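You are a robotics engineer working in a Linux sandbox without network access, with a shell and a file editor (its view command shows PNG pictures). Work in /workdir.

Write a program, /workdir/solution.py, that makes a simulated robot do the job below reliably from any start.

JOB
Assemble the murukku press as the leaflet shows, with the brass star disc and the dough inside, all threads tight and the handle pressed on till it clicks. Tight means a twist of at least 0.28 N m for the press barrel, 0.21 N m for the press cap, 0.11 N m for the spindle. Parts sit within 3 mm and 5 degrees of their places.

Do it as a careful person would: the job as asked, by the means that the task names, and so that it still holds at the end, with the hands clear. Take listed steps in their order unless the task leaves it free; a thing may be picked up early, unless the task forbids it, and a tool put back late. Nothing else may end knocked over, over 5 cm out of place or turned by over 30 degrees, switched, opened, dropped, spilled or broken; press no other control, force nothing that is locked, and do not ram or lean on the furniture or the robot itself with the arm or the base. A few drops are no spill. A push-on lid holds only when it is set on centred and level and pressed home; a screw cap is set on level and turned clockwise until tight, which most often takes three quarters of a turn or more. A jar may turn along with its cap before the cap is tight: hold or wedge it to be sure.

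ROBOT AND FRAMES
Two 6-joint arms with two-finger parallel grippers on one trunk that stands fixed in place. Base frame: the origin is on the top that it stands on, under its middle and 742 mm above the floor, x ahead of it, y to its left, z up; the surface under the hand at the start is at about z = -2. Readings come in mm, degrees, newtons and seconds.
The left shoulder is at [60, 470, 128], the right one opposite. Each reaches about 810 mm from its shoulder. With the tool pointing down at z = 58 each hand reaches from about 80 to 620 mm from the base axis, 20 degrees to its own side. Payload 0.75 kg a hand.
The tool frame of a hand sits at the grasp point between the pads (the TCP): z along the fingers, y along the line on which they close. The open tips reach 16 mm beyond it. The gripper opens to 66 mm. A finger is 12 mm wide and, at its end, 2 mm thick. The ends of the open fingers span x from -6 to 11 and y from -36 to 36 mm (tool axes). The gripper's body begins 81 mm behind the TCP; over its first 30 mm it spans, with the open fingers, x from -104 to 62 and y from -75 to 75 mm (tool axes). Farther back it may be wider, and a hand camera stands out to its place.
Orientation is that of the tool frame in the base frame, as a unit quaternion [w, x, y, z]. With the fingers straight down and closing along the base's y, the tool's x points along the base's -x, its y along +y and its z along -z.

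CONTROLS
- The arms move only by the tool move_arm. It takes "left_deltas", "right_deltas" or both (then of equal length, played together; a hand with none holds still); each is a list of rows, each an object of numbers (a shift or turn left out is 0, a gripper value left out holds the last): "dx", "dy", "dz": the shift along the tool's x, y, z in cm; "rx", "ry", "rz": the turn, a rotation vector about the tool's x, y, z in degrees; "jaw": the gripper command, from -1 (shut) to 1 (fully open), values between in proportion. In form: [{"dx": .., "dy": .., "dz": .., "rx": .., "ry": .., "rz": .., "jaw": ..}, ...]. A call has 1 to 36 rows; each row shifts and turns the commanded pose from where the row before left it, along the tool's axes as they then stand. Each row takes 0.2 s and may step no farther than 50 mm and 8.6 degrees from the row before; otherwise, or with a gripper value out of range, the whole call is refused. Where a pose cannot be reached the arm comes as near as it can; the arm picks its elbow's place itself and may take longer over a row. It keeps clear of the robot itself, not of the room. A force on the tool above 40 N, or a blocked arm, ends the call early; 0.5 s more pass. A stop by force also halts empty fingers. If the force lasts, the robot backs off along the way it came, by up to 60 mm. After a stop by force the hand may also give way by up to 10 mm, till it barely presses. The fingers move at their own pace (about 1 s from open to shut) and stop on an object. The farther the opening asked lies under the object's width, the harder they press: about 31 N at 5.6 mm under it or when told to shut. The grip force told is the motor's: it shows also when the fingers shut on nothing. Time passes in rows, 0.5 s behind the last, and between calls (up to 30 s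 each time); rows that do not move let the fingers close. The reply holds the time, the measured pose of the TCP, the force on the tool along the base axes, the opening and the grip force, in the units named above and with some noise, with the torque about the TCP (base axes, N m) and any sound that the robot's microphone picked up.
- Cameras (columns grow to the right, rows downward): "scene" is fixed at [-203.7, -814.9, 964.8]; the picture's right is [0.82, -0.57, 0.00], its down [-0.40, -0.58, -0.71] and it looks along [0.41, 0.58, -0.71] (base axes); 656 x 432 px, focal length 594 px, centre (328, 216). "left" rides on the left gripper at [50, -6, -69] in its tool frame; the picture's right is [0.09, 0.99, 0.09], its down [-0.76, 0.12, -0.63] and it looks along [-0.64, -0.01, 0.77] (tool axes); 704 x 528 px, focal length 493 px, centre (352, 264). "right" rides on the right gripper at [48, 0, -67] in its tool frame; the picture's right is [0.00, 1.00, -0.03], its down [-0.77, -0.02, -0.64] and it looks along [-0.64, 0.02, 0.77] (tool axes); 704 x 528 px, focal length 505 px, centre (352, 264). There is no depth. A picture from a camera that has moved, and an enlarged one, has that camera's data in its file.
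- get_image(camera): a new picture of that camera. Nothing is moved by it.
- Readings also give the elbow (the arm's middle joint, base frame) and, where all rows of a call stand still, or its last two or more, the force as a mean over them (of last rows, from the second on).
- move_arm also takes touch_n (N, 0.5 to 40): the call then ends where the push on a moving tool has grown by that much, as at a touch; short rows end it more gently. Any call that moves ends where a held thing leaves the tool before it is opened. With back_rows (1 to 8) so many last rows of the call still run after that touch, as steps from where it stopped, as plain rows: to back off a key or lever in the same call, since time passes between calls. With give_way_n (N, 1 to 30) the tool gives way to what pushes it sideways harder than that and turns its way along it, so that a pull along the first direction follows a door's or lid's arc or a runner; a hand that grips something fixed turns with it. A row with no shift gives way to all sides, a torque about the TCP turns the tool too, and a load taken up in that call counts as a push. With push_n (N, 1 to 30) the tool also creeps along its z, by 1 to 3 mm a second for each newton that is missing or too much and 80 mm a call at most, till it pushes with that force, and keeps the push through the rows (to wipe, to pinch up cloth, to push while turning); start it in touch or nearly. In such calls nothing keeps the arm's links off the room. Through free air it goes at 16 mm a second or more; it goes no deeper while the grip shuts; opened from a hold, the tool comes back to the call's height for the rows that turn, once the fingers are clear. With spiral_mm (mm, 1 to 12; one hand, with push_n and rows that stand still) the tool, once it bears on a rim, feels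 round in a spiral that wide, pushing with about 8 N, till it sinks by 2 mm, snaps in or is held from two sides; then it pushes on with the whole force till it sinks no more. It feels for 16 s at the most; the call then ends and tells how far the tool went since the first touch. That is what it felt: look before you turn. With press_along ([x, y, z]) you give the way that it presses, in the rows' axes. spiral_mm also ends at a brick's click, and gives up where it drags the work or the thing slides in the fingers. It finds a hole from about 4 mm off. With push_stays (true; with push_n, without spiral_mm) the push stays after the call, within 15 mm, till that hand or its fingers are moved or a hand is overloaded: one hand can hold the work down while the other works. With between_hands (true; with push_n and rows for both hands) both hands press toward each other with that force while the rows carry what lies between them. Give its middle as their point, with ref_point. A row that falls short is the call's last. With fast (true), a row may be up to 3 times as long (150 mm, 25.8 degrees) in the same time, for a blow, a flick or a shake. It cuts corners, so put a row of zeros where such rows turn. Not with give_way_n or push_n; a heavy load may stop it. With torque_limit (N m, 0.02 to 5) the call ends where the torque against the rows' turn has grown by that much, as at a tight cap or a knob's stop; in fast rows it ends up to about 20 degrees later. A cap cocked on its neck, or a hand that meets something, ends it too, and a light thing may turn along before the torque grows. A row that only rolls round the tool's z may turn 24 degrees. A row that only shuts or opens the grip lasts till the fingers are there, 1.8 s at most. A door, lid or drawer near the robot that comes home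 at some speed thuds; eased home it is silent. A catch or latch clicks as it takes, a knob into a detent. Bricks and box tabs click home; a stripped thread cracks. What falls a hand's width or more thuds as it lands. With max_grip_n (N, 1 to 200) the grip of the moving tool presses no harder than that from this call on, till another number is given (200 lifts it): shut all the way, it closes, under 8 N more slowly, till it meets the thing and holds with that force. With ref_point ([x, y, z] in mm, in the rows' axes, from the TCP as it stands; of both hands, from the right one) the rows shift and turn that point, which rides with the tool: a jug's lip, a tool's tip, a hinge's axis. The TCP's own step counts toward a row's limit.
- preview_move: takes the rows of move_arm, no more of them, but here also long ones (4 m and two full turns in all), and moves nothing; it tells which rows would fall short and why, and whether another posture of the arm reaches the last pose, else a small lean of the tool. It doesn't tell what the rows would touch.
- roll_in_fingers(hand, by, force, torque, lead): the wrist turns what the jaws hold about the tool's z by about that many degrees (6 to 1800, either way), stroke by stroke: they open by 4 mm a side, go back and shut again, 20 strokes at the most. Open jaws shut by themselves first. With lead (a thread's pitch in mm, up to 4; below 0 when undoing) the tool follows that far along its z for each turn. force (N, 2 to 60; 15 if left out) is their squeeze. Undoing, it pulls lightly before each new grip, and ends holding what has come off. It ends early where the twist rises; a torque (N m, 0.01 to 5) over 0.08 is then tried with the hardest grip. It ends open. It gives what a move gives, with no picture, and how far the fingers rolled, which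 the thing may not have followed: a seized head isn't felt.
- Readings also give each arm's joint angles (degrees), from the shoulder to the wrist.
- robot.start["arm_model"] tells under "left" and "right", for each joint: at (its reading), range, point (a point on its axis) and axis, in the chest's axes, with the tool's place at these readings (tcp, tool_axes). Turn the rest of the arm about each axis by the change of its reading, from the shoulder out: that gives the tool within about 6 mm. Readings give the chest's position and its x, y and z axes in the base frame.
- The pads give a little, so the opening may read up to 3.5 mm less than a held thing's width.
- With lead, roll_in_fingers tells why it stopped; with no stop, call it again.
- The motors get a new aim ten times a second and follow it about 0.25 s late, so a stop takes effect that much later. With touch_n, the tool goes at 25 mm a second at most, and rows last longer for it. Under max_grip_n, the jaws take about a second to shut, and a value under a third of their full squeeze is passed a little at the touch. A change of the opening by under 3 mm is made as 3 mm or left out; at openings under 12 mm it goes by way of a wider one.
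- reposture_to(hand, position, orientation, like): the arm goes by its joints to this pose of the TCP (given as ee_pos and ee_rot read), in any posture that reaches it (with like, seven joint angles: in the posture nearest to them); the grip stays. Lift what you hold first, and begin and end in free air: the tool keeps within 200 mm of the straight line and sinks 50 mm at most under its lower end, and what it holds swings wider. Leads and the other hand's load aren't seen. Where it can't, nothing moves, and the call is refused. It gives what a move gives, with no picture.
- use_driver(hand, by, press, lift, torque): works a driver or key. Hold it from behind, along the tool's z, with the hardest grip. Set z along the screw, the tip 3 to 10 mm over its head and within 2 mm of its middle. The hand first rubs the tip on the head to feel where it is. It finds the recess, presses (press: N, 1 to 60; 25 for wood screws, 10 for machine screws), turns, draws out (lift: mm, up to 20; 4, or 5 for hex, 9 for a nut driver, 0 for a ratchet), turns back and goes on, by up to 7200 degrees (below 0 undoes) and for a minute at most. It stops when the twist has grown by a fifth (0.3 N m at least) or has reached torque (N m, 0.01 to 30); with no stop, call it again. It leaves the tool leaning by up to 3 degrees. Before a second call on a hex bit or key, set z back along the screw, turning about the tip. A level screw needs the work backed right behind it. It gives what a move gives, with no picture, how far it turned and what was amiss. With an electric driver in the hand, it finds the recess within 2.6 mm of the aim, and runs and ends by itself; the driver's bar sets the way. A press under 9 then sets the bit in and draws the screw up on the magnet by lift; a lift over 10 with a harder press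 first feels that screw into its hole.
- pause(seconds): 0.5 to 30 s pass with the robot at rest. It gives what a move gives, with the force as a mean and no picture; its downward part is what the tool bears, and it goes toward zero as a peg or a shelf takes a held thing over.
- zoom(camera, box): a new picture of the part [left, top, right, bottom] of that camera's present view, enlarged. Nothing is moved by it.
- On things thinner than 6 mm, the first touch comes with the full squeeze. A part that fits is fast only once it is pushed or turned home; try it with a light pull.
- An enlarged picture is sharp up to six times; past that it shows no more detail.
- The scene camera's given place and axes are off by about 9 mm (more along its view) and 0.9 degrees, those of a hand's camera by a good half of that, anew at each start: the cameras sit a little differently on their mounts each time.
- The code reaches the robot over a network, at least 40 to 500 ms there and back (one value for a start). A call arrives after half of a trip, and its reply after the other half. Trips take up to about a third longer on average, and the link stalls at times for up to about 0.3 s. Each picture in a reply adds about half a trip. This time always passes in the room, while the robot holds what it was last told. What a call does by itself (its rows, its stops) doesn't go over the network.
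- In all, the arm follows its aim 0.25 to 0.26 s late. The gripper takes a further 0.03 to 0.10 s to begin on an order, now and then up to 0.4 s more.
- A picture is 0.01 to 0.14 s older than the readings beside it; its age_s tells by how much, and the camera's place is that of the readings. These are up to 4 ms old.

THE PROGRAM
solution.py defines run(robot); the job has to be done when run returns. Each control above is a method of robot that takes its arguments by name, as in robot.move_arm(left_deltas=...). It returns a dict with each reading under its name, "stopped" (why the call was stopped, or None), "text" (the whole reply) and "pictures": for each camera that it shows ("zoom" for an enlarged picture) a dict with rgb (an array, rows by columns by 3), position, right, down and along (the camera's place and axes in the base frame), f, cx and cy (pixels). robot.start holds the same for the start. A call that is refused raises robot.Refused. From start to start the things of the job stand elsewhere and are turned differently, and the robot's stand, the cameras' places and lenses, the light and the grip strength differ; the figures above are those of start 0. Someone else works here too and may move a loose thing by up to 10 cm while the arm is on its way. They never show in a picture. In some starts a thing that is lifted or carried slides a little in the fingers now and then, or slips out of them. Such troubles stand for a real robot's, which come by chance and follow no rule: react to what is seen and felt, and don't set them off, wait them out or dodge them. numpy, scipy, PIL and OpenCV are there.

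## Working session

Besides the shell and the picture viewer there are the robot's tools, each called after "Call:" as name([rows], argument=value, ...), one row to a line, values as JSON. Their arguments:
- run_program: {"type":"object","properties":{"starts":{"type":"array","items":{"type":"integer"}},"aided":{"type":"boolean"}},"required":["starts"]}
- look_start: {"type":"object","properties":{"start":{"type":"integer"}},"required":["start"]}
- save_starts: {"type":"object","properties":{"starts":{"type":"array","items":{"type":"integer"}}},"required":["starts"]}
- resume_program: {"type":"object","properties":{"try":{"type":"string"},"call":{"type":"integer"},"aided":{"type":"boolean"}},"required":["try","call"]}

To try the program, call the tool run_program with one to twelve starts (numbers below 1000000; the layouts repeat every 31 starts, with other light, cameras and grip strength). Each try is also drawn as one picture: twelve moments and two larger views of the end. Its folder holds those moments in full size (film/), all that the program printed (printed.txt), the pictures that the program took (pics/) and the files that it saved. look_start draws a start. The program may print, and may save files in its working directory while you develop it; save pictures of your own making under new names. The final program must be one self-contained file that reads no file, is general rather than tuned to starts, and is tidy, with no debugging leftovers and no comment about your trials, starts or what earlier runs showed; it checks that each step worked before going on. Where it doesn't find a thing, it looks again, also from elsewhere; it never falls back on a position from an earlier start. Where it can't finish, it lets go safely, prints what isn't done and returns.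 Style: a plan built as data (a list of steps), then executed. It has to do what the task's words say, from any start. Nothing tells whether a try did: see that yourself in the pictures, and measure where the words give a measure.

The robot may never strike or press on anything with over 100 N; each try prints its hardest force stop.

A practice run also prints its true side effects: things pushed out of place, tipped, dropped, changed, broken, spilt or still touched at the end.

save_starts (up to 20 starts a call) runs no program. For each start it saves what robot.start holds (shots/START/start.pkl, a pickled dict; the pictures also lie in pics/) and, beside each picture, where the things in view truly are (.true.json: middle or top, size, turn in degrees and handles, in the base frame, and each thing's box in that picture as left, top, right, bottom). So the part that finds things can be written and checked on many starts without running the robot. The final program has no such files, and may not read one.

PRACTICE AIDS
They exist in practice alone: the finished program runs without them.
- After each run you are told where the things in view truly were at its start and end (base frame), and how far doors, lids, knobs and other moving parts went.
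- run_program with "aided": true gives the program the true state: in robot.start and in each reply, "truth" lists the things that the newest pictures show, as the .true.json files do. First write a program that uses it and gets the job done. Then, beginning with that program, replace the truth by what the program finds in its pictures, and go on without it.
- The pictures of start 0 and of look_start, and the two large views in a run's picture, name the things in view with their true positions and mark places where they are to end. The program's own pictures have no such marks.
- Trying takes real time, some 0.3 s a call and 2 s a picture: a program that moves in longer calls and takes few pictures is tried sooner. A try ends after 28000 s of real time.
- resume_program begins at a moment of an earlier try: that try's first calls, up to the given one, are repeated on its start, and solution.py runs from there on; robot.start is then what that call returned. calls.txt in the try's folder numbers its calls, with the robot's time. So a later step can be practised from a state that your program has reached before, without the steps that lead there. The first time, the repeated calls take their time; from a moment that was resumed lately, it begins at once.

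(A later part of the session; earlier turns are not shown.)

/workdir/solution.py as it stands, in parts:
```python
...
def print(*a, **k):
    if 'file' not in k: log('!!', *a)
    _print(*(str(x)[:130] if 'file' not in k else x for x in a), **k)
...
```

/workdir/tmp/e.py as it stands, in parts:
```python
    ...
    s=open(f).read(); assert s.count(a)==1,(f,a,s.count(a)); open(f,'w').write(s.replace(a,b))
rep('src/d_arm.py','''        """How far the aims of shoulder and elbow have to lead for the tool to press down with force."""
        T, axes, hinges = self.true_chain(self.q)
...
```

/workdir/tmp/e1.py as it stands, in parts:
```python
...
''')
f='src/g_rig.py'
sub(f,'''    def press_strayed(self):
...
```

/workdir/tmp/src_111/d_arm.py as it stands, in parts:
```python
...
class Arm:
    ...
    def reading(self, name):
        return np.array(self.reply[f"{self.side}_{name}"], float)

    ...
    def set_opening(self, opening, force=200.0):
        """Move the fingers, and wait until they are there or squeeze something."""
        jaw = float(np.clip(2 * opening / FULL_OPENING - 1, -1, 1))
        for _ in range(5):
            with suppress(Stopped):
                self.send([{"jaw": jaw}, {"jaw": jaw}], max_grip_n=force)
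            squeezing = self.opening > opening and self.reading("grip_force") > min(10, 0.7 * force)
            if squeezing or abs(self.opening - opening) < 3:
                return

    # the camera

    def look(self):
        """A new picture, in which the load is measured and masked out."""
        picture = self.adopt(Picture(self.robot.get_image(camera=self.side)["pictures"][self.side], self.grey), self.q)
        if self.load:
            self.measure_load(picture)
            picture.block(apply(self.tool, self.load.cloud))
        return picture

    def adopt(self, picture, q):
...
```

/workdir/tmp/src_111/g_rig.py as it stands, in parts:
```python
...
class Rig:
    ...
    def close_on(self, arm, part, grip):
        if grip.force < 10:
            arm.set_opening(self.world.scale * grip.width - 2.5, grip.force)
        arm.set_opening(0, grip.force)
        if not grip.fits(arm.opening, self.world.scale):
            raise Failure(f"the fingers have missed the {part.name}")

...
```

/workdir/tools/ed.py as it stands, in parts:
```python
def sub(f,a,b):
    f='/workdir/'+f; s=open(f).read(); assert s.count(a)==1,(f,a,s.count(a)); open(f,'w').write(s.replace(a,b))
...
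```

Call:
resume_program(try="111_start1097", call=249, aided=true)

```text
start 1097: the program ran to its end; ended at 681 s after 91 calls; force stops 0; side effects: the hand isn't clear of press dough; picture: runs/113_start1097/film.png
truly, at the start (base frame, mm): press tripod middle [406.0, 44.0, 36.0], turned -127.0 degrees; star disc middle [313.0, 280.0, 9.0], turned 77.0 degrees; dough roll middle [421.0, 394.0, 30.0], turned 55.0 degrees; piston middle [232.0, -154.0, 12.0], turned -141.0 degrees; press barrel middle [451.0, 279.0, 45.0], turned -77.0 degrees; press cap middle [389.0, -188.0, 14.0], turned 20.0 degrees; spindle middle [317.0, -328.0, 52.0], turned 53.0 degrees; wooden handle middle [225.0, -264.0, 9.0], turned 170.0 degrees; disc tray middle [376.0, 329.0, 1.0], turned -87.0 degrees; noodle disc middle [305.0, 376.0, 9.0], turned -87.0 degrees; spindle tray middle [284.0, -228.0, 13.0], turned -114.0 degrees; murukku press leaflet middle [618.0, 8.0, 128.0], turned -96.0 degrees
truly, at the end (base frame, mm): press tripod middle [118.0, -112.0, 36.0], turned 173.0 degrees; star disc middle [120.0, -94.0, 68.0], turned 20.0 degrees; dough roll middle [423.0, 394.0, 30.0], turned 50.0 degrees; piston middle [232.0, -154.0, 12.0], turned -141.0 degrees; press barrel middle [121.0, -93.0, 115.0], turned -31.0 degrees; press cap middle [389.0, -188.0, 14.0], turned 20.0 degrees; spindle middle [317.0, -328.0, 52.0], turned 53.0 degrees; wooden handle middle [225.0, -264.0, 9.0], turned 170.0 degrees; disc tray middle [376.0, 329.0, 1.0], turned -87.0 degrees; noodle disc middle [305.0, 376.0, 9.0], turned -87.0 degrees; spindle tray middle [284.0, -228.0, 13.0], turned -114.0 degrees; napkin middle [256.0, -523.0, 18.0], its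 own corners [[260.0, -505.0, -5.0], [233.0, -621.0, 3.0], [268.0, -642.0, -5.0], [347.0, -417.0, -5.0]], 30% lying open; murukku press leaflet middle [618.0, 8.0, 128.0], turned -96.0 degrees
DG old [(2.5, 4), (99, 4), (99, 4), (99, 5), (99, 5)] 3.0/1.7! (3.0/1.6) 5.9/4.7 (5.9/4.8) 5.9/4.2 (5.9/4.0) 5.9/4.0 (5.9/4.6) 5.9/4.3 (5.9/4.7) (5.9/4.4)
DG old [(2.5, 4), (99, 4), (99, 4), (99, 5), (99, 5)] 1.9/1.3! (2.3/2.0) 7.0/4.0 (6.6/5.3) 6.6/5.7 (6.6/4.8) 6.6/5.3 (6.6/5.4) 6.6/5.5 (6.6/5.6) (6.6/5.7)
DG old [(2.5, 4), (99, 4), (99, 4), (99, 5), (99, 5)] 2.3/7.4 (1.2/0.6) 5.2/3.6 (5.2/4.5) 5.2/3.7 (5.2/3.8) 5.2/3.9 (5.2/3.1) 5.2/3.1 (5.2/3.4) (5.2/3.6)
DG old [(2.5, 4), (99, 4), (99, 4), (99, 5), (99, 5)] 2.3/1.8 (2.3/1.4) 5.5/4.0 (5.5/3.8) 5.5/3.5 (5.5/4.4) 5.5/3.9 (5.5/3.7) 5.5/3.8 (5.5/3.8) (5.5/3.9)
DG five [(2.5, 5), (99, 5), (99, 5)] 2.6/1.9 (2.6/2.5) 4.8/3.9 (4.8/3.9) 4.8/3.5 (4.8/3.2) (4.8/3.3)
DG five [(2.5, 5), (99, 5), (99, 5)] 1.9/0.7! (2.3/1.3) 5.2/3.7 (5.2/3.2) 5.2/3.6 (5.2/3.4) (5.2/3.1)
DG five [(2.5, 5), (99, 5), (99, 5)] 3.0/1.6! (3.0/1.5) 5.9/3.9 (5.9/3.6) 5.9/3.4 (5.9/4.0) (5.9/3.7)
DG five [(2.5, 5), (99, 5), (99, 5)] 3.0/1.3! (3.0/1.6) 6.2/4.9 (6.2/4.1) 6.2/4.0 (6.2/4.5) (6.2/4.3)
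```

Call:
resume_program(try="111_start1035", call=227, aided=true)

```text
start 1035: the program ran to its end; ended at 544 s after 89 calls; force stops 0; side effects: the hand isn't clear of press dough; picture: runs/114_start1035/film.png
truly, at the start (base frame, mm): press tripod middle [406.0, 44.0, 36.0], turned -127.0 degrees; star disc middle [313.0, 280.0, 9.0], turned 77.0 degrees; dough roll middle [421.0, 394.0, 30.0], turned 55.0 degrees; piston middle [232.0, -154.0, 12.0], turned -141.0 degrees; press barrel middle [451.0, 279.0, 45.0], turned -77.0 degrees; press cap middle [389.0, -188.0, 14.0], turned 20.0 degrees; spindle middle [317.0, -328.0, 52.0], turned 53.0 degrees; wooden handle middle [225.0, -264.0, 9.0], turned 170.0 degrees; disc tray middle [376.0, 329.0, 1.0], turned -87.0 degrees; noodle disc middle [305.0, 376.0, 9.0], turned -87.0 degrees; spindle tray middle [284.0, -228.0, 13.0], turned -114.0 degrees; murukku press leaflet middle [618.0, 8.0, 128.0], turned -96.0 degrees
truly, at the end (base frame, mm): press tripod middle [124.0, -107.0, 36.0], turned -172.0 degrees; dough roll middle [422.0, 396.0, 30.0], turned 56.0 degrees; piston middle [232.0, -154.0, 12.0], turned -141.0 degrees; press barrel middle [121.0, -88.0, 115.0], turned -14.0 degrees; press cap middle [389.0, -188.0, 14.0], turned 20.0 degrees; spindle middle [317.0, -328.0, 52.0], turned 53.0 degrees; wooden handle middle [225.0, -264.0, 9.0], turned 170.0 degrees; disc tray middle [376.0, 329.0, 1.0], turned -87.0 degrees; noodle disc middle [305.0, 376.0, 9.0], turned -87.0 degrees; spindle tray middle [284.0, -228.0, 13.0], turned -114.0 degrees; napkin middle [256.0, -523.0, 18.0], its own corners [[260.0, -505.0, -5.0], [233.0, -621.0, 3.0],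 [268.0, -642.0, -5.0], [347.0, -417.0, -5.0]], 30% lying open; murukku press leaflet middle [618.0, 8.0, 128.0], turned -96.0 degrees
DG old [(2.5, 4), (99, 4), (99, 4), (99, 5), (99, 5)] 2.8/1.6! (2.8/1.1) 6.7/5.3 (6.2/4.1) 6.2/3.9 (6.2/3.5) 6.2/4.5 (6.2/4.0) 6.2/4.5 (6.2/4.1) (6.2/4.5)
DG old [(2.5, 4), (99, 4), (99, 4), (99, 5), (99, 5)] 3.1/1.6! (3.1/1.1) 5.3/3.9 (5.3/3.9) 5.3/3.3 (5.3/3.5) 5.3/2.9 (5.3/3.3) 5.3/3.5 (5.3/3.2) (5.3/3.2)
DG old [(2.5, 4), (99, 4), (99, 4), (99, 5), (99, 5)] 3.1/2.1! (3.1/1.6) 3.9/1.7 (3.9/2.3) 3.9/2.0 (3.9/2.1) 5.0/2.6 (5.0/2.8) 5.0/3.4 (5.0/2.8) (5.0/3.0)
DG old [(2.5, 4), (99, 4), (99, 4), (99, 5), (99, 5)] 3.1/7.7 (1.4/0.5) 3.6/1.8 (3.9/2.4) 3.9/1.6 (3.9/2.2) 4.8/3.0 (4.8/3.5) 4.8/3.1 (4.8/3.7) (4.8/2.9)
DG five [(2.5, 5), (99, 5), (99, 5)] 2.2/1.2 (2.2/1.1) 5.0/3.1 (5.0/3.0) 5.0/2.9 (5.0/3.1) (5.0/3.2)
DG five [(2.5, 5), (99, 5), (99, 5)] 2.2/1.9 (2.2/1.5) 4.5/2.7 (4.8/2.9) 4.8/2.2 (4.8/2.5) (5.6/3.5)
DG five [(2.5, 5), (99, 5), (99, 5)] 3.1/1.2! (3.1/1.7) 5.0/3.0 (5.0/3.0) 5.0/2.2 (5.0/2.9) (5.0/3.3)
DG five [(2.5, 5), (99, 5), (99, 5)] 3.1/1.8! (3.1/1.8) 6.2/4.1 (6.2/4.8) 6.2/4.2 (6.2/4.3) (6.2/4.2)
```

```bash
cd /workdir && python - <<'EOF'
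import sys; sys.path.insert(0,'tools')
from ed import sub
sub('src/g_rig.py','''        if grip.force < 10:
            arm.set_opening(self.world.scale * grip.width - 2.5, grip.force)
        arm.set_opening(0, grip.force)
''','''        if grip.force < 10:
            arm.squeeze_gently(self.world.scale * grip.width, grip.force)
        else:
            arm.set_opening(0, grip.force)
''')
sub('src/d_arm.py','''            if squeezing or abs(self.opening - opening) < 3:
                return

''','''            if squeezing or abs(self.opening - opening) < 3:
                return

    def squeeze_gently(self, width, force):
        """Shut on something soft; the limit is raised by what the gripper's own friction takes of it."""
        self.set_opening(width - 2.5, force)
        self.set_opening(0, force)
        for limit in (force, force + 1, force + 2):
            self.set_opening(0, limit)
            if self.reading("grip_force") > 0.85 * force:
                return

''')
EOF
cat tools/ed.py; grep -n "force=" src/*.py | head; python tools/build.py final; awk 'length>120' solution.py; wc -l solution.py
```

```text
def sub(f,a,b):
    f='/workdir/'+f; s=open(f).read(); assert s.count(a)==1,(f,a,s.count(a)); open(f,'w').write(s.replace(a,b))
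def between(f,a,b,new):
    f='/workdir/'+f; s=open(f).read(); i=s.index(a); j=s.index(b,i) if b else len(s); open(f,'w').write(s[:i]+new+s[j:])
src/d_arm.py:408:    def set_opening(self, opening, force=200.0):
src/h_steps.py:10:    DOUGH: Grip(43.0, 43.0, 12, lean=27, force=4.0, give=11.0),
2230 solution.py
```

```bash
cd /workdir && cat src/a_head.py src/b_shapes.py
```

```text
"""Assemble the murukku press.

The hand cameras find the parts by fitting edge models to their pictures. The
same fits calibrate the arms, whose readings are off by millimetres and degrees.
Lengths are in mm, angles in degrees, poses are 4 x 4 matrices in the base frame.
"""
import re
from contextlib import suppress
from copy import copy
from dataclasses import dataclass, field, replace
from functools import cached_property
from itertools import product

import cv2
import numpy as np
from scipy.spatial.transform import Rotation


class Failure(Exception):
    """A step did not work."""


class Stopped(Failure):
    """The robot ended a move early."""


class Missing(Failure):
    """A part is not where it was looked for."""


class Undone(Failure):
    """The step before has to be done again."""


# ------------------------------------------------------------------ geometry

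RAD = np.pi / 180
UP = np.array([0.0, 0.0, 1.0])


def pose(at=(0, 0, 0), turn=(0, 0, 0)):
    T = np.eye(4)
    T[:3, :3] = cv2.Rodrigues(np.asarray(turn, float) * RAD)[0]
    T[:3, 3] = at
    return T


def pose_from_axes(at, axes):
    u, _, v = np.linalg.svd(np.array(axes, float).T)
    T = pose(at)
    T[:3, :3] = u @ v
    return T


def inverse(T):
    return np.linalg.inv(T)


def apply(T, points):
    return np.asarray(points, float) @ T[:3, :3].T + T[:3, 3]


def nudged(T, step):
    """T shifted by step[:3] and turned about its own origin by step[3:]."""
    out = pose(turn=step[3:]) @ T
    out[:3, 3] = T[:3, 3] + step[:3]
    return out


def difference(A, B):
    """The step that nudges B onto A."""
    turn = Rotation.from_matrix(A[:3, :3] @ B[:3, :3].T).as_rotvec(degrees=True)
    return np.r_[A[:3, 3] - B[:3, 3], turn]


def raised(T, height):
    return pose((0, 0, height)) @ T


def at_height(T, height):
    return raised(T, height - T[2, 3])


def spun(degrees):
    return pose(turn=(0, 0, degrees))


def pointing_down(at, heading):
    """Tool pose with the fingers down and the camera looking along heading."""
    return pose(at, (0, 0, heading)) @ pose(turn=(0, 180, 0))


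def bearing(vector):
    return np.arctan2(vector[1], vector[0]) / RAD


def heading_of(tool):
    return bearing(-tool[:3, 0])


def toward(heading):
    return np.array([np.cos(heading * RAD), np.sin(heading * RAD), 0.0])


def wrapped(angle, period=360):
    return (angle + period / 2) % period - period / 2


def tilt_of(T):
    return np.arccos(np.clip(T[2, 2], -1, 1)) / RAD


def unit(v):
    return v / (np.linalg.norm(v, axis=-1, keepdims=True) + 1e-12)


def flat_distance(a, b):
    return float(np.hypot(a[0] - b[0], a[1] - b[1]))


def hinge_steps(axes, points, origin):
    """Columns: how one degree about each hinge nudges a frame at origin."""
    return np.r_[np.cross(axes, origin - points).T * RAD, np.transpose(axes)]


def slide_steps(axes):
    return np.r_[np.transpose(axes), np.zeros((3, len(axes)))]


# -------------------------------------------------------------------- shapes
# A solid gives the edges that it shows to an eye, as (points, tangents), and
# tells which points it hides from that eye.

SKIN = 0.05


def segment(a, b, count):
    along = (np.arange(count)[:, None] + 0.8) / (count + 0.6)
    return a + along * (b - a), np.tile(unit(b - a), (count, 1))


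def rounded(points, one, other, fillet, eye):
    """Where a rounded edge between faces with these normals shows, and if it is a silhouette."""
    facing_one = ((eye - points) * one).sum(1, keepdims=True)
    facing_other = ((eye - points) * other).sum(1, keepdims=True)
    silhouette = facing_one * facing_other < 0
    normal = np.where(silhouette, abs(facing_other) * one + abs(facing_one) * other, one + other)
    return points + fillet * (unit(normal) - one - other), silhouette[:, 0]


class Tube:
    """Upright tube. shows: o/O outer rim below/above, i/I inner rim, s sides."""

    def __init__(self, inner, outer, bottom, top, shows, fillet=0.0, at=(0, 0, 0)):
        self.inner, self.outer, self.bottom, self.top = inner, outer, bottom, top
        self.shows, self.fillet, self.at = shows, fillet, np.array(at, float)

    def edges(self, eye):
        rims = {"o": (self.outer, self.bottom), "O": (self.outer, self.top),
                "i": (self.inner, self.bottom), "I": (self.inner, self.top)}
        for key, (radius, z) in rims.items():
            if key in self.shows:
                count = 64 if radius > 16 else 28
                angle = (np.arange(count) + 0.5) * 2 * np.pi / count
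                out = np.c_[np.cos(angle), np.sin(angle), np.zeros(count)]
                points, tangents = self.at + radius * out + z * UP, np.cross(UP, out)
                if self.fillet and key in "oO":
                    points, silhouette = rounded(points, out, UP if key == "O" else -UP, self.fillet, eye)
                    sharp = silhouette | (self.fillet < 1)
                    points, tangents = points[sharp], tangents[sharp]
                yield points, tangents
        if "s" in self.shows:
            half = np.arccos(min(1, self.outer / (flat_distance(eye, self.at) + 1e-9))) / RAD
            count = 12 if self.top - self.bottom > 24 else 5
            for side in (half, -half):
                foot = self.at + self.outer * toward(bearing(eye - self.at) + side)
                yield segment(foot + self.bottom * UP, foot + self.top * UP, count)

    def hides(self, points, eye):
        start, ray = points - self.at, eye - points
        rise = np.where(abs(ray[:, 2]) < 1e-9, 1e-9, ray[:, 2])
        skin = SKIN + 0.3 * self.fillet
        a = (self.bottom + skin - start[:, 2]) / rise
        b = (self.top - skin - start[:, 2]) / rise
        enter, leave = np.minimum(a, b).clip(0), np.maximum(a, b).clip(None, 1)
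        start, ray = start[:, :2], ray[:, :2]
        nearest = np.clip(-(start * ray).sum(1) / ((ray ** 2).sum(1) + 1e-9), enter, leave)
        radius = [np.linalg.norm(start + t[:, None] * ray, axis=1) for t in (nearest, enter, leave)]
        return ((enter < leave) & (radius[0] < self.outer - skin)
                & (np.maximum(radius[1], radius[2]) > self.inner + SKIN))


class Prism:
    """Upright regular prism with a corner at the given bearing."""

    def __init__(self, sides, radius, bottom, top, corner):
        angles = corner + np.arange(sides) * 360 / sides
        self.corners = np.array([radius * toward(a) for a in angles])
        self.bottom, self.top = bottom * UP, top * UP
        self.normals = np.array([toward(a + 180 / sides) for a in angles] + [UP, -UP])
        self.levels = np.r_[[radius * np.cos(np.pi / sides)] * sides, top, -bottom]

    def edges(self, eye):
        for a, b in zip(self.corners, np.roll(self.corners, 1, 0)):
            yield segment(a + self.top, b + self.top, 5)
            yield segment(a + self.bottom, b + self.bottom, 5)
            yield segment(a + self.bottom, a + self.top, 3)

    def hides(self, points, eye):
        rate = (eye - points) @ self.normals.T
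        t = (self.levels - SKIN - points @ self.normals.T) / np.where(abs(rate) < 1e-9, 1e-9, rate)
        return np.where(rate < 0, t, 0).max(1).clip(0) < np.where(rate >= 0, t, 1).min(1).clip(None, 1)


class Rod:
    """Round bar between two points."""

    def __init__(self, a, b, radius):
        self.a, self.b, self.radius = np.array(a, float), np.array(b, float), radius

    def edges(self, eye):
        side = self.radius * unit(np.cross(self.b - self.a, eye - self.a))
        yield segment(self.a + side, self.b + side, 6)
        yield segment(self.a - side, self.b - side, 6)

    def hides(self, points, eye):
        ray = unit(eye - points)[:, None]
        centres = np.linspace(self.a, self.b, 10)[None] - points[:, None]
        ahead = (centres * ray).sum(2, keepdims=True).clip(0)
        return np.linalg.norm(centres - ahead * ray, axis=2).min(1) < self.radius - 0.2


class Block:
    """Box with rounded edges."""

    def __init__(self, centre, half, fillet):
        self.centre, self.half, self.fillet = np.array(centre, float), np.array(half, float), fillet
        self.normals = np.r_[np.eye(3), -np.eye(3)]
        self.levels = np.tile(self.half, 2) - 0.3 * fillet + self.normals @ self.centre

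    def edges(self, eye):
        for axis, first, second in product(range(3), (1, -1), (1, -1)):
            along, one, other = np.roll(np.eye(3), -axis, 0) * [[1], [first], [second]]
            middle, reach = self.centre + (one + other) * self.half, along * (self.half - self.fillet)
            points, tangents = segment(middle - reach, middle + reach, int(reach.sum() / 2) + 2)
            points, silhouette = rounded(points, one, other, self.fillet, eye)
            yield points[silhouette], tangents[silhouette]

    hides = Prism.hides


class Star:
    """Outline of a six-pointed opening."""

    def __init__(self, centre, outer, inner, point):
        self.corners = np.array([centre + (inner if k % 2 else outer) * toward(point + 30 * k)
                                 for k in range(12)])

    def edges(self, eye):
        following = np.roll(self.corners, 1, 0)
        yield (self.corners + following) / 2, unit(following - self.corners)

    def hides(self, points, eye):
        return np.zeros(len(points), bool)


@dataclass(eq=False)
class Part:
    """A thing at scale 1, with its origin under its middle."""
    name: str
    round_solids: list
    other_solids: list
    period: float       # it looks the same after this turn; 0 if it is round
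    radius: float
    height: float
    rest: float         # height above the table at which it is laid out
    colour: str
    patch: tuple        # radius and height of a circle on it that has this colour
    lying: tuple = ()   # height of its origin and its tilt when it has toppled, if it is tall enough for that
    faint: float = 0.0  # share of its edges that may show double, or fade into a steel tray
    warp: np.ndarray = field(default_factory=lambda: np.eye(3))

    @cached_property
    def cloud(self):
        """Points all round the part, about 8 mm apart."""
        points = np.concatenate([points for solid in self.round_solids + self.other_solids
                                 for a in range(20, 360, 90) for points, _ in solid.edges(500 * (toward(a) + UP))])
        points = np.r_[[[0, 0, 0], [0, 0, self.height]], points]
        return points[np.unique(np.round(points / (8, 8, 4)), axis=0, return_index=True)[1]]

    def outline(self, eye, only_round=False):
        eye = np.linalg.solve(self.warp, eye)
        solids = self.round_solids + ([] if only_round else self.other_solids)
        edges = [edge for solid in solids for edge in solid.edges(eye)]
        points, tangents = (np.concatenate(column) for column in zip(*edges))
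        seen = ~self.hides(points, eye)
        seen &= abs((unit(eye - points) * tangents).sum(1)) < 0.985
        return points[seen] @ self.warp.T, tangents[seen] @ self.warp.T

    def hides(self, points, eye):
        return np.any([s.hides(points, eye) for s in self.round_solids + self.other_solids], axis=0)


LEGS = (90, 210, 330)
FOOT_CIRCLE, FOOT_RADIUS = 72.1, 10.7

TRIPOD = Part(
    "tripod", [Tube(28.9, 36.0, 60.7, 76.5, "oOI"), Tube(20.95, 28.9, 60.7, 65.4, "iI")],
    [solid for leg in LEGS for solid in (
        Tube(0, FOOT_RADIUS, 0, 7.1, "O", 0.6, FOOT_CIRCLE * toward(leg)),
        Rod(39.7 * toward(leg) + 62.2 * UP, 54.8 * toward(leg) + 55.6 * UP, 4.75),
        Rod(60.3 * toward(leg) + 47 * UP, 70.9 * toward(leg) + 12 * UP, 4.75))],
    120, 36.0, 76.5, 0.0, "brass", (32.5, 76.5), faint=0.1)
DISC = Part(
    "star disc", [Tube(0, 27.5, 0, 2.8, "O")],
    [Star(11.5 * toward(a) + 2.8 * UP, 6.8, 3.25, 0) for a in (0, 120, 240)],
    120, 27.5, 2.8, 12.2, "brass", (23.0, 2.8))
BARREL = Part(
    "barrel", [Tube(24.8, 27.95, 0, 85.2, "oOIs")], [],
    0, 28.0, 85.2, 4.0, "brass", (26.3, 85.2), lying=(28.0, 90))
DOUGH = Part(
    "dough", [Tube(0, 21.5, 0, 55, "oOs", 4.8), Tube(0, 18.5, 55, 58.0, "O")], [],
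    0, 21.5, 58.0, 4.0, "dough", (12.0, 57.5), lying=(21.5, 90), faint=0.06)
PISTON = Part(
    "piston", [Tube(0, 24.2, 0, 7.1, "oO"), Tube(0, 8.9, 7.1, 21.9, "oOs")], [],
    0, 24.2, 24.0, 4.0, "brass", (17.0, 7.1))
CAP = Part(
    "cap", [Tube(0, 31.7, 0, 11.5, "oO", 0.7), Tube(5.25, 13.0, 11.5, 27.1, "I")],
    [Prism(6, 16.1, 11.5, 27.1, 30)],
    60, 32.0, 27.1, 4.0, "brass", (24.0, 11.5))
SPINDLE = Part(
    "spindle", [Tube(0, 4.85, 35, 69.2, "s"), Tube(0, 11.8, 69.2, 85.2, "oOs"),
                Tube(0, 3.45, 85.2, 95, "s")], [],
    0, 12.0, 98.0, 4.0, "steel", (8.0, 85.2), lying=(4.85, 84.3), faint=0.12)
HANDLE = Part(
    "handle", [Tube(0, 10.7, 0, 16.9, "O")],
    [Block((33.1 * end, 0, 8.65), (22.7, 7.7, 8.65), 4.3) for end in (1, -1)],
    180, 56.0, 18.0, 4.0, "brass", (6.0, 17.5))
PARTS = (TRIPOD, DISC, BARREL, DOUGH, PISTON, CAP, SPINDLE, HANDLE)
AS_HELD = {     # what shows of these parts from close by, in the fingers
    SPINDLE: replace(SPINDLE, round_solids=[Tube(0, 4.85, 0, 35, "os"), *SPINDLE.round_solids[:2],
                                            Tube(0, 3.9, 85.2, 95.4, "s"), Tube(0, 2.6, 95.4, 97.4, "O")]),
    HANDLE: replace(HANDLE, round_solids=[Tube(0, 10.8, 0, 17.5, "O", 1.7)], period=0),
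}

FINGERTIP = np.array([3.2, 0.0, 16.0])      # middle of the fingers' ends, tool frame
FULL_OPENING = 66.0


def finger_section(opening, side, back):
    """Corners of a finger's cross-section so far behind its end, in the tool frame."""
    far, near = -5.0 - 0.361 * back, 5.05 + 0.196 * back
    inner, outer = -0.09 + 0.101 * back, 1.51 + 0.453 * back
    return FINGERTIP + [[x, side * (opening / 2 + y), -back]
                        for x, y in ((far, inner), (near, inner), (near, outer), (far, outer))]


def finger_outline(opening):
    edges = []
    for side in (1, -1):
        end, root = finger_section(opening, side, 0), finger_section(opening, side, 36)
        edges += [segment(end[0], end[1], 10), segment(end[1], end[2], 2),
                  segment(end[0], root[0], 14), segment(end[2], root[2], 14)]
    return tuple(np.concatenate(column) for column in zip(*edges))


def hand_cloud(opening):
    """Points on the fingers, the camera and the gripper's body, in the tool frame."""
    fingers = [finger_section(opening, side, back) for side in (1, -1) for back in range(0, 97, 12)]
    camera = product(np.linspace(25, 80, 4), np.linspace(-31, 31, 4), [-44])
    body = product(np.linspace(-104, 62, 9), np.linspace(-75, 75, 8), [-81])
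    flank = product([-104], np.linspace(-75, 75, 8), [-101, -121])
    return np.concatenate([*fingers, list(camera), list(body), list(flank)])
```

```bash
cd /workdir && cat src/h_steps.py src/i_plan.py
```

```text
# --------------------------------------------------------------------- steps

GRIPS = {
    TRIPOD: Grip(68.5, 7.2, 11, tuple(a for a in range(0, 360, 15) if 20 < a % 120 < 100),
                 ahead=3.2, aside=32.5, lean=20),
    DISC: Grip(1.3, 55.0, 12, ahead=5.5, lean=13, sink=3.0),
    BARREL: Grip(63.0, 56.0, 12, lean=20),
    DOUGH: Grip(43.0, 43.0, 12, lean=27, force=4.0, give=11.0),
    PISTON: Grip(11.0, 17.8, 8),
    CAP: Grip(13.6, 27.9, 20, range(30, 360, 60), ahead=0.5),
    SPINDLE: Grip(71.0, 23.6, 20, ahead=0.5),
    HANDLE: Grip(3.0, 21.4, 20, range(0, 360, 180), ahead=3.2),
}
TURNING_GRIPS = {
    BARREL: replace(GRIPS[BARREL], ahead=0.5, lean=0.0),
    CAP: replace(GRIPS[CAP], level=16.0),
    SPINDLE: GRIPS[SPINDLE],
}
FEELING = np.array([(x, y, 0) for x, y in product(np.arange(-3.5, 3.6, 0.25), repeat=2)])  # where a mouth may be
SCREW_STEP = 28     # the turn between two readings of the twist


@dataclass(frozen=True)
class Joint:
    """How a part goes onto the press; heights are above the table, at scale 1."""
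    part: Part
    base: Part              # the part on or in whose mouth it is set
    entry: float            # it has found the mouth once it has sunk this far,
    off_centre: float       # or if it rests this near the mouth's middle
    depth: float            # how far it is lowered before it is let go
    loose: float            # its height once it is let go
    home: float             # its height in the finished press
    taper: float = 0.0      # by how much off_centre shrinks for each mm that the part rests too high
    play: float = 2.0       # how far it may seem to be from its heights
    lean: float = 5.0       # how far it may seem to lean
    falls: bool = False     # whether it falls freely to its place, so that it has to hang over the middle
    tries: int = 10         # how often the mouth is felt for before it is looked at anew
    turn: float = 0.0       # how far it is screwed in before it is let go
    pitch: float = 0.0
    tight: float = 0.0      # N m
    press: float = 5.0      # the force that keeps the tripod from turning along
    pull: float = 0.0       # the force that holds it back near its end, so that it does not run on into the dough


def find_parts(rig):
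    """Find all parts, and calibrate the arms on them."""
    world = rig.world

    def missing():
        return [part for part in PARTS if part not in world.current]

    overview = []
    for arm in rig.arms:
        rig.employ(arm)
        for view in SURVEY:
            arm.move(rig.mirrored(arm, *view))
            overview.append(arm.look())
        arm.mount = fit_camera_mount(overview[-len(SURVEY):], arm.mount, arm.opening)
        for picture in overview[-len(SURVEY):]:
            world.observe(arm.adopt(picture, picture.q), missing())
    for picture in overview:
        picture.camera = nudged(picture.arm.camera_at(picture.q)[0], picture.slack)
        world.observe(picture, missing())
    for arm in rig.arms:
        for part in missing():
            with suppress(Failure):
                rig.search(rig.employ(arm), part, rig.mirrored(arm, *SURVEY[0])[:3, 3])
    if missing():
        raise Failure("not to be seen: " + ", ".join(part.name for part in missing()))
    world.fixtures = world.current[SPINDLE].at + HOLDER
    rig.room = table_room(world, overview)


def stand_tripod(rig, joints):
    """Stand the tripod where the arms reach the joints with ease."""
    world = rig.world
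    reaches = []
    for joint in joints:
        grip, seat = GRIPS[joint.part], pose((0, 0, world.table + world.scale * (joint.loose + joint.depth)))
        arm = rig.left if grip.lean else rig.right
        reaches.append((arm, arm.reach_with(grip.tool_poses(seat @ spun(-grip.headings[0]), world.scale)[0])))
    arm = rig.working if rig.working.load else rig.pick(TRIPOD, GRIPS[TRIPOD])
    site = best_site(world, rig.room, reaches)
    site = min((site @ spun(a) for a in (0, 120, 240)), key=lambda T: arm.effort(T @ inverse(arm.load.pose)))
    rig.site = site[:3, 3]
    rig.put_down(arm, site)
    rig.inspect(TRIPOD, 0.0, rig.site)
    if tilt_of(world.current[TRIPOD].pose) > 2:
        highest = max(feet_of(world), key=lambda foot: foot[2])
        rig.room = np.minimum(rig.room, ground_distance(highest) + CELL, dtype=np.float32)
        raise Failure("a foot of the tripod stands on something")
    if flat_distance(world.current[TRIPOD].at, rig.site) > 8:
        raise Failure("the tripod does not stand where it should")


def likeliest_shift(misses):
    """How far from where it was seen a mouth most likely is, given the shifts at which it was missed."""
    chance = np.exp(-np.linalg.norm(FEELING, axis=1))
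    for miss in misses:
        chance *= 1 - 0.85 * np.exp(-np.linalg.norm((FEELING - miss)[:, :2], axis=1) ** 4)
    return FEELING[chance.argmax()]


def offer(rig, arm, joint):
    """Bring the load to the mouth of its base, and feel it in."""
    world, load = rig.world, arm.load
    rig.look_at_press(arm, joint.base)
    if not rig.press_stands_at(rig.site):
        raise Failure("the press has been moved")
    mouth, depth, landings = world.top_of(joint.base), world.scale * joint.depth, []

    def aimed(shift=0):
        return load.tool_for(mouth + shift, arm.outward(mouth) + joint.turn / 2)

    def offset():
        return apply(arm.tool, load.foot) - mouth

    def mouth_seen():
        return world.track(arm.look(), joint.base, mouth)

    def entered(landing):
        proud = landing[2] - max(0, np.median(landings, axis=0)[2] - 0.8)
        return proud < -joint.entry or np.hypot(*landing[:2]) < joint.off_centre - joint.taper * proud

    load.check()
    rig.hover(arm, joint.base, aimed())
    for _ in range(joint.tries):
        shift = likeliest_shift([landing for landing in landings if not entered(landing)])
        for _ in range(3):
            arm.move(raised(aimed(shift), 8), 5)
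            arm.settle(aimed(shift), load.foot, (0.6, 2.0, 0.8), above=6.0)
            believed, mouth = offset(), mouth_seen()
            if np.linalg.norm(offset() - believed) < 1:
                break
        load.check()
        arm.dip(load.foot, offset()[2] + min(depth, joint.entry + 2), 2.0 if depth else 0.0)
        if joint.off_centre:
            mouth = mouth_seen()
        landings.append(offset())
        if joint.turn:
            arm.roll(joint.turn, 15)
            mouth = mouth_seen()
        if entered(offset()):
            if depth > 20:
                arm.move(raised(aimed(shift), 12 - depth), 3)
            if joint.depth > joint.entry + 2:
                arm.move(raised(aimed(shift), -depth), 3, touching=True)
            if joint.falls:
                arm.settle(raised(aimed(), -depth), load.middle, (0.5, 3.0, 0.8))
            return
        arm.roll(-joint.turn, 15)
        with suppress(Stopped):
            arm.lift(4 - offset()[2])
        caught_in_mouth = offset()[2] < min(2, landings[-1][2] + 0.5)
        if caught_in_mouth:
            arm.relax()
            return
    load.doubtful |= joint.tries > 1
    raise Failure(f"the {joint.part.name} does not find its place on the {joint.base.name}")


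def upside_down(world, joint):
    """A toppled barrel's ends look alike, but the wrong one sinks into the ring past the thread."""
    halfway = world.table + world.scale * (joint.loose + joint.home) / 2
    sunk = joint.part is BARREL and BARREL in world.mounted and 0 < halfway - world.current[BARREL].at[2] < 8
    return sunk and any(placement.part is BARREL and placement.toppled for placement in world.placements)


def sits_right(rig, joint, turns):
    """Whether the part is seen to sit on its base, with the camera turned by these angles."""
    world, mouth = rig.world, rig.world.top_of(joint.base)
    try:
        proud = rig.inspect(joint.part, joint.loose, mouth, turns)
    except Missing:
        world.expect_dropped(joint.part, mouth)
        return False
    lowest = (joint.home - joint.loose) / 2 if joint.pitch else -joint.play
    return tilt_of(world.current[joint.part].pose) < joint.lean and lowest < proud < joint.play + 1


def set_on(rig, joint):
    """Take a part from where it lies, set it on the press and let go."""
    world, part, grip = rig.world, joint.part, GRIPS[joint.part]
    at_press = part in world.current and flat_distance(world.current[part].at, world.current[joint.base].at) < 35
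    if at_press and sits_right(rig, joint, (50, 0)):
        return
    rig.slide_press(rig.site)
    if upside_down(world, joint):
        rig.turn_over(part, grip)
    if (load := rig.working.load) and (load.doubtful or load.grip is not grip):
        rig.put_aside(rig.working)
    if not rig.working.load:
        arm = rig.arm_for(part, grip)
        seen_by = [sighting.picture.arm for sighting in world.current[joint.base].sightings]
        if arm not in seen_by and part not in world.mounted:
            rig.look_at_press(arm, joint.base)
        rig.pick(part, grip)
    offer(rig, rig.working, joint)
    rig.release(rig.working, grip)
    if not sits_right(rig, joint, (0, 50) if joint.pitch else (0,)):
        raise Failure(f"the {part.name} does not sit right")


def make_sure_of(rig, part):
    """Look at the part that tops the press, unless it has been seen since it was last handled."""
    world = rig.world
    try:
        if not world.current[part].sightings:
            rig.inspect(part, world.mounted[part], world.current[part].at, (0, 50))
    except Missing as trouble:
        raise Undone(f"the {part.name} has come off") from trouble


def stroke(arm, joint, friction):
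    """Turn clockwise step by step, while the wrist can and the hand follows the thread; yields each twist."""
    step, gripped, expected = SCREW_STEP, arm.opening, arm.tool[:3, 3]
    while arm.rolled + step < ROLL_RANGE:
        arm.roll(step, 15)
        twist, expected = arm.twist() - friction, expected - joint.pitch * step / 360 * UP
        yield twist
        if arm.opening < gripped - 1.2 or np.linalg.norm(arm.tool[:3, 3] - expected) > 3.5:
            return
        step = SCREW_STEP / 4 if twist > 0.7 * joint.tight else SCREW_STEP


def turn_to_stop(arm, joint, friction, signs, pull):
    """Make a stroke, up to the second sign that the part is tight; returns how many there have been in all.

    A sign is a twist well over tight. With pull, the hand holds the part back until it bears, and only then presses.
    """
    twists, lead, enough = stroke(arm, joint, friction), arm.drive * arm.lag, 1.3 * joint.tight
    if pull:
        arm.shift_aim(arm.pressing(-pull) - lead)
        lead = arm.pressing(-pull)
        for twist in twists:
            if twist > joint.tight:
                break
            arm.shift_aim(arm.sinking(joint.pitch * SCREW_STEP / 360))
        else:
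            return signs
    arm.shift_aim(arm.pressing(joint.press) - lead)
    for twist in twists:
        if twist > enough:
            signs += 2 if twist > enough + 0.1 or arm.twist(0.6) - friction > enough else 1
        if signs > 1:
            break
    return signs


def screw_home(rig, joint):
    """Screw a part on, stroke by stroke, until it is tight."""
    world, part, grip, arm = rig.world, joint.part, TURNING_GRIPS[joint.part], rig.employ(rig.right)
    make_sure_of(rig, part)
    rig.slide_press(rig.site)
    seen, home, pitch = world.current[part], world.table + world.scale * joint.home, world.scale * joint.pitch
    axis, yaw, turns_left = apply(seen.pose, world.scale * grip.level * UP), seen.yaw, (seen.at[2] - home) / pitch

    def placed():
        return pose((*axis[:2], home + pitch * max(0, turns_left)), (0, 0, yaw))

    def wound_back():
        """The grasp that leaves the wrist the longest stroke, and the wrist's turn in it."""
        grasps = grip.tool_poses(placed(), world.scale)
        turns = [(T, arm.handedness * q[5]) for T in grasps if (q := arm.joints_for(T)) is not None]
        if not turns:
            raise Failure("the press is out of reach")
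        return min(turns, key=lambda option: (option[1] + ROLL_RANGE - 6) % 360)

    arm.set_opening(grip.opening(world.scale))
    rig.reach_round(arm, part, wound_back()[0], (0.8, 1.2, 0.8))
    arm.roll(-3, 3)
    arm.roll(3, 3)
    friction, signs = np.mean([arm.twist(0.5) for _ in range(4)]), 0
    world.expect_press(axis)
    for _ in range(int(1.5 * max(0, turns_left)) + 3):
        rig.close_on(arm, part, grip)
        start, first, nearly_home = arm.rolled, arm.tool[:3, 3], -0.4 < turns_left < 1.6 and not signs
        signs = turn_to_stop(arm, joint, friction, signs, joint.pull * nearly_home)
        axis, yaw = (first + arm.tool[:3, 3]) / 2, heading_of(arm.tool) - grip.headings[0]
        turns_left -= (arm.rolled - start) / 360
        world.mounted[part] = (placed()[2, 3] - world.table) / world.scale
        arm.relax()
        rig.release(arm, grip)
        if signs > 1:
            break
        axis = world.between_fingers(arm.look(), part, placed())
        grasp, turn = wound_back()
        arm.roll(turn - arm.rolled, 20)
        arm.settle(grasp, within=(1.2, 1.5, 1.0))
    proud = rig.inspect(part, joint.home, axis)
    if not signs and turns_left < -1.8:
        raise Undone(f"the {part.name} has missed its thread")
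    if signs < 2 or proud > joint.play:
        raise Failure(f"the {part.name} is not screwed home")


def press_home(rig, joint):
    """Press on the middle of a part with the shut fingers, harder and harder until it clicks."""
    world, part, arm = rig.world, joint.part, rig.employ(rig.right)
    make_sure_of(rig, part)
    top = world.top_of(part)
    T = arm.eased(pointing_down(top, arm.outward(top)) @ pose(-FINGERTIP))
    arm.set_opening(0)
    for forces in ((8, 12, 16, 20), (10, 28), (10, 38)):
        if arm.clicked:
            break
        rig.hover(arm, part, T)
        arm.move(raised(T, 5), 5)
        arm.settle(T, within=(0.8, 1.5, 0.8), above=3.0)
        arm.dip(FINGERTIP, arm.tool[2, 3] - T[2, 3] + 1, 3.0)
        with suppress(Stopped):
            for force in forces:
                upright = arm.joints_for(at_height(T, arm.tool[2, 3]), arm.q)
                arm.command([upright - arm.sag + arm.pressing(force) - arm.lag * ELBOW] * 3)
                if arm.clicked:
                    break
        arm.relax()
    rig.travel(arm, T)
    arm.set_opening(FULL_OPENING)
    proud = rig.inspect(part, joint.home, top)
    if not arm.clicked or proud > joint.play:
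        raise Failure(f"the {part.name} has not clicked home")


def clear_hands(rig):
    rig.employ(None)


# ---------------------------------------------------------------------- plan

DISC_JOINT = Joint(DISC, TRIPOD, entry=2, off_centre=2.0, depth=0, loose=65.25, home=65.25, play=3.5)
BARREL_JOINT = Joint(BARREL, TRIPOD, entry=0.3, off_centre=1.9, depth=2, loose=75.5, home=68.3, taper=1.8, play=2.5,
                     lean=1.8, pitch=2.0, tight=0.28)
DOUGH_JOINT = Joint(DOUGH, BARREL, entry=6, off_centre=0, depth=35, loose=68.1, home=68.1, play=14.0, lean=20.0,
                    falls=True)
PISTON_JOINT = Joint(PISTON, BARREL, entry=4, off_centre=0, depth=24, loose=128.0, home=128.0, play=4.0)
CAP_JOINT = Joint(CAP, BARREL, entry=2, off_centre=1.5, depth=0.5, loose=153.0, home=147.5, lean=2.0, tries=1,
                  pitch=2.0, tight=0.21)
SPINDLE_JOINT = Joint(SPINDLE, CAP, entry=2.5, off_centre=0, depth=3.5, loose=170.5, home=150.3, play=3.0,
                      turn=310, pitch=5.0, tight=0.11, press=7.5, pull=7.0)
HANDLE_JOINT = Joint(HANDLE, SPINDLE, entry=3, off_centre=0, depth=9, loose=236.5, home=235.3, play=4.0, lean=8.0)

PLAN = [
    ("find the parts", find_parts),
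    ("stand the tripod within reach", stand_tripod, (BARREL_JOINT, HANDLE_JOINT)),
    ("lay the star disc into the ring", set_on, DISC_JOINT),
    ("set the barrel into the ring", set_on, BARREL_JOINT),
    ("screw the barrel tight", screw_home, BARREL_JOINT),
    ("put the dough into the barrel", set_on, DOUGH_JOINT),
    ("lay the piston on the dough", set_on, PISTON_JOINT),
    ("set the cap on the barrel", set_on, CAP_JOINT),
    ("screw the cap tight", screw_home, CAP_JOINT),
    ("set the spindle into the cap", set_on, SPINDLE_JOINT),
    ("screw the spindle tight", screw_home, SPINDLE_JOINT),
    ("set the handle on the spindle", set_on, HANDLE_JOINT),
    ("press the handle on till it clicks", press_home, HANDLE_JOINT),
    ("take the hands clear", clear_hands),
]
ATTEMPTS = 8


def carry_out(robot, rig, number):
    """Try a step until its own check passes; returns whether it did."""
    name, action, *arguments = PLAN[number]
    for _ in range(ATTEMPTS):
        try:
            action(rig, *arguments)
            return True
        except (Failure, robot.Refused) as trouble:
            print(f"{name}: {trouble}")
            with suppress(Failure, robot.Refused):
                rig.recover()
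            if isinstance(trouble, Undone) and not carry_out(robot, rig, number - 1):
                break
    return False


def give_up(robot, rig):
    """Put back what is held, and take the hands clear."""
    arm = rig.working
    with suppress(Failure, robot.Refused):
        if arm.load:
            rig.put_aside(arm)
    with suppress(Failure, robot.Refused):
        arm.set_opening(FULL_OPENING)
        clear_hands(rig)


def run(robot):
    rig = Rig(robot)
    for number in range(len(PLAN)):
        if not carry_out(robot, rig, number):
            give_up(robot, rig)
            print("Not done: " + "; ".join(name for name, *_ in PLAN[number:]))
            return
    print("The press is assembled.")
```

```bash
cd /workdir && grep -n -i "trial\|\bstarts\b\|earlier run\|debug\|truth\|open(\|print(\|imwrite\|pickle" solution.py; python - <<'EOF'
import ast,re
s=open('/workdir/solution.py').read(); t=ast.parse(s)
names=set()
for n in ast.walk(t):
    if isinstance(n,(ast.FunctionDef,ast.ClassDef)): names.add(n.name)
for n in t.body:
    if isinstance(n,ast.Assign):
        for x in ast.walk(n.targets[0]):
            if isinstance(x,ast.Name): names.add(x.id)
    if isinstance(n,(ast.Import,ast.ImportFrom)):
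        for a in n.names: names.add(a.asname or a.name)
print('unused:',[n for n in names if len(re.findall(r'\b'+n+r'\b',s))<2])
EOF
cat src/g_rig.py | sed -n 1,177p
```

```text
2204:            print(f"{name}: {trouble}")
2228:            print("Not done: " + "; ".join(name for name, *_ in PLAN[number:]))
2230:    print("The press is assembled.")
unused: []


# ------------------------------------------------ looking, carrying, grasping

# Views for the left hand, mirrored for the right: TCP, heading, lean ahead, lean aside.
SURVEY = [((270, 270, 230), 0, -15, 0), ((350, 330, 240), 0, -15, 0), ((300, 380, 200), 0, -15, 0),
          ((340, 340, 200), -45, 0, 0), ((320, 390, 200), -90, 0, 0), ((340, 380, 200), -135, -15, 0),
          ((300, 300, 200), -135, -15, 0), ((255, 250, 200), -130, -15, 0), ((340, 240, 190), -130, 0, -15),
          ((300, 130, 170), -95, 8, 15), ((230, 90, 200), -40, -10, -15), ((290, 240, 170), -10, 12, 20),
          ((250, 200, 200), 100, -15, 0), ((310, 170, 200), 80, 0, 0)]
PARKED = ((280, 330, 210), -40)
CLEARANCE, BERTH = 15.0, 24.0       # kept above and beside the things on the way
TRAY_HEIGHT = 25.0
FARTHEST_VIEW = 380.0               # the leaflet stands behind the trays
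NEAR = 270.0                        # parts as near as this to the camera are measured in passing
LANDMARKS = (CAP, BARREL, TRIPOD)   # the parts by which the press is best recognised
ASLANT = 50.0                       # the lean of a grip that can stand a lying part up
LEG_GRIP = Grip(42.0, 9.5, 22, [leg + 180 for leg in LEGS], behind=57.0, lean=35)
HOLDER = [radius * toward(a) + 33 * UP for radius in (8, 18) for a in range(0, 360, 30)]


def easiest(poses, cost):
    best = min(poses, key=cost)
    if cost(best) == np.inf:
        raise Failure(f"{np.round(best[:3, 3])} is out of reach")
    return best


class Rig:
    """The two arms and what they know."""

    def __init__(self, robot):
        self.left, self.right = self.arms = [Arm(robot, "left"), Arm(robot, "right")]
        self.world = World(self.arms)
        self.room = None
        self.site = np.zeros(3)
        self.working = self.right
        self.failed_grasps = []

    def mirrored(self, arm, at, heading, ahead=0, aside=0):
        side = 1 if arm is self.left else -1
        return pointing_down(np.multiply(at, (1, side, 1)), side * heading) @ pose(turn=(side * aside, -ahead, 0))

    def employ(self, arm):
        """Let this arm work next, with the other one out of its way."""
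        if self.working not in (None, arm):
            self.travel(self.working, self.mirrored(self.working, *PARKED))
        self.working = arm
        return arm

    def travel(self, arm, target):
        """Go to target, or as near above it as is clear, rising and leaning no more than the way requires."""
        headroom = self.world.headroom(BERTH, floor=self.world.table + TRAY_HEIGHT)
        cloud, droop = arm.cloud, arm.load.grip.aside / 2 if arm.load else 0

        def lowest_clear(T):
            return T[2, 3] + CLEARANCE + droop - headroom(apply(T, cloud))

        poses = [arm.tool] + arm.line_to(arm.eased(target), 25)
        heights = np.array([lowest_clear(arm.eased(at_height(T, lowest_clear(T)))) for T in poses])
        for end in (0, -1):
            heights[end] = max(heights[end], poses[end][2, 3])
        heights = np.minimum(np.maximum.accumulate(heights), np.maximum.accumulate(heights[::-1])[::-1])
        path = poses[:1]
        for T, height in zip(poses[1:] + poses[-1:], np.r_[np.maximum(heights[:-1], heights[1:]), heights[-1]]):
            climb = np.linspace(path[-1][2, 3], height, int(np.ceil(abs(height - path[-1][2, 3]) / 12 - 0.2)) + 1)
            path += [at_height(path[-1], z) for z in climb[1:]] + [at_height(T, height)]
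        arm.follow([arm.eased(T) for T in path[1:]])

    def vantage(self, arm, part, T):
        """A pose near T and no lower, from which the camera sees the part past fingers and load."""
        placed, scale = self.world.current[part].pose, self.world.scale
        frame = arm.adopt(copy(arm.first_picture), arm.q)
        hidden = self.world.hider(frame, part)
        if arm.load:
            frame.block(apply(arm.tool, arm.load.cloud))

        def merit(view):
            frame.camera = view @ arm.camera_mount
            points = part.outline(apply(inverse(placed), frame.eye) / scale, True)[0] * scale
            in_view = frame.shows(frame.project(apply(placed, points * (1.1, 1.1, 1))))
            exposed = ~hidden(apply(placed, points))
            detour = np.linalg.norm(view[:3, 3] - T[:3, 3]) + 0.3 * flat_distance(view[:3, 3], arm.tool[:3, 3])
            return np.mean(in_view & exposed) / max(0.6, exposed.mean()) - detour / 600

        best = -np.inf, T
        for turn in (0, -65, 65):
            turned = nudged(T, (0, 0, 0, 0, 0, turn))
            ahead, aside = toward(heading_of(turned)), toward(heading_of(turned) + 90)
            for x, y, z in product(range(-20, 121, 20), range(-150, 151, 25), (0, 35, 70)):
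                view = arm.eased(pose(y * aside - x * ahead + z * UP) @ turned)
                if (score := merit(view)) > best[0] and self.may_go(arm, view):
                    best = score, view
            if best[0] > 0.5 or not arm.load:
                break
        return best[1]

    @staticmethod
    def may_go(arm, T):
        return flat_distance(T[:3, 3], (0, 0)) > MAST_BERTH - 10 and arm.reaches(T)

    def find(self, arm, part, T):
        """Look at the part from near T, and round about if it is not there; returns where it is."""
        world = self.world
        self.travel(arm, self.vantage(arm, part, T))
        if part in world.observe(arm.look(), [part], NEAR):
            return world.current[part].at
        return self.search(arm, part, world.current[part].at)

    def search(self, arm, part, centre):
        """Look round a point for the part, or for the press that it belongs to; returns where it is.

        A load hides much, so the other hand looks as well.
        """
        world = self.world
        press = world.mounted if part in world.mounted else {}
        landmark = next((other for other in LANDMARKS if other in press and other is not part), None)
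        tops = [world.top_of(other)[2] + FINGERTIP[2] + CLEARANCE + 10 for other in press]
        out, height = arm.outward(centre), max(arm.tool[2, 3], world.table + 170, *tops)
        self.travel(arm, at_height(arm.tool, height))
        places = [centre] + [centre + 110 * toward(out + a) for a in (90, -90, 180, 0)]
        for place, turn in product(places, (0, 70, -70)):
            view = arm.eased(at_height(pointing_down(place - 110 * toward(out + turn), out + turn), height))
            if self.may_go(arm, view) and view[0, 3] < FARTHEST_VIEW and tilt_of(view) > 155:
                self.travel(arm, view)
                seen = world.observe(arm.look(), [part, landmark], NEAR)
                if part in seen:
                    return world.current[part].at
                if landmark in seen and flat_distance(world.current[landmark].at, centre) > 12:
                    return world.current[landmark].at
        if not arm.load:
            raise Missing(f"the {part.name} is not to be seen")
        try:
            self.employ(self.left if arm is self.right else self.right).set_opening(FULL_OPENING)
            return self.search(self.working, part, centre)
        finally:
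            self.employ(arm)

    def awkwardness(self, arm, part):
        """A cost of tool poses at the part; it is low for untried ones with level jaws, room and little effort."""
        world, cloud = self.world, arm.cloud
        headrooms = {berth: world.headroom(berth, but=part) for berth in np.arange(CELL, BERTH + 1, CELL)}
        clearance = world.headroom(CELL, but=part, floor=world.table)

        def cost(T):
            hand = apply(T, cloud)
            overlap = 0 if part in world.mounted else max(0, -clearance(hand), 2 * (8 - mast_gap(hand)))
            cramp = CELL * sum(room(hand) < berth for berth, room in headrooms.items())
            tried = sum((T[:3, 0] @ failed[:3, 0]) ** 8 for failed in self.failed_grasps)
            return arm.effort(T) + cramp + 5 * overlap + 150 * abs(T[2, 1]) - 8 * T[2, 0] + 30 * tried
        return cost

    def grasp_pose(self, arm, part, grip):
        """A toppled part is taken aslant from its top's side, so that it can be stood up, or failing that anyhow."""
        seen, cost = self.world.current[part], self.awkwardness(arm, part)
        grips = map(grip.aslant, (ASLANT, -ASLANT, -65, 90, -90, 125, -125)) if seen.toppled else [grip]
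        poses = [T for option in grips for T in option.tool_poses(seen.pose, self.world.scale)]
        return easiest(poses, lambda T: cost(T) + 90 * (T[:3, 2] @ seen.pose[:3, 2] > -0.1))

    def hover(self, arm, part, T):
        """Go above T, and make sure that the part is still there."""
        self.travel(arm, T)
        if self.world.misses(arm.look(), part):
            if part in self.world.mounted:
                self.world.expect_press(self.world.current[part].at)
            raise Failure(f"the {part.name} has been moved")

    def reach_round(self, arm, part, grasp, within):
        """Bring the open fingers down round a part."""
        self.hover(arm, part, grasp)
        arm.settle(at_height(grasp, arm.tool[2, 3]), within=(1.5, 3.0, 1.2))
        arm.move(raised(grasp, 2), 6)
        if arm.tool[2, 3] < grasp[2, 3] + 12:
            arm.settle(grasp, within=within)
        if arm.tool[2, 3] > grasp[2, 3] + 4:
            raise Failure(f"the fingers do not get round the {part.name}")
```

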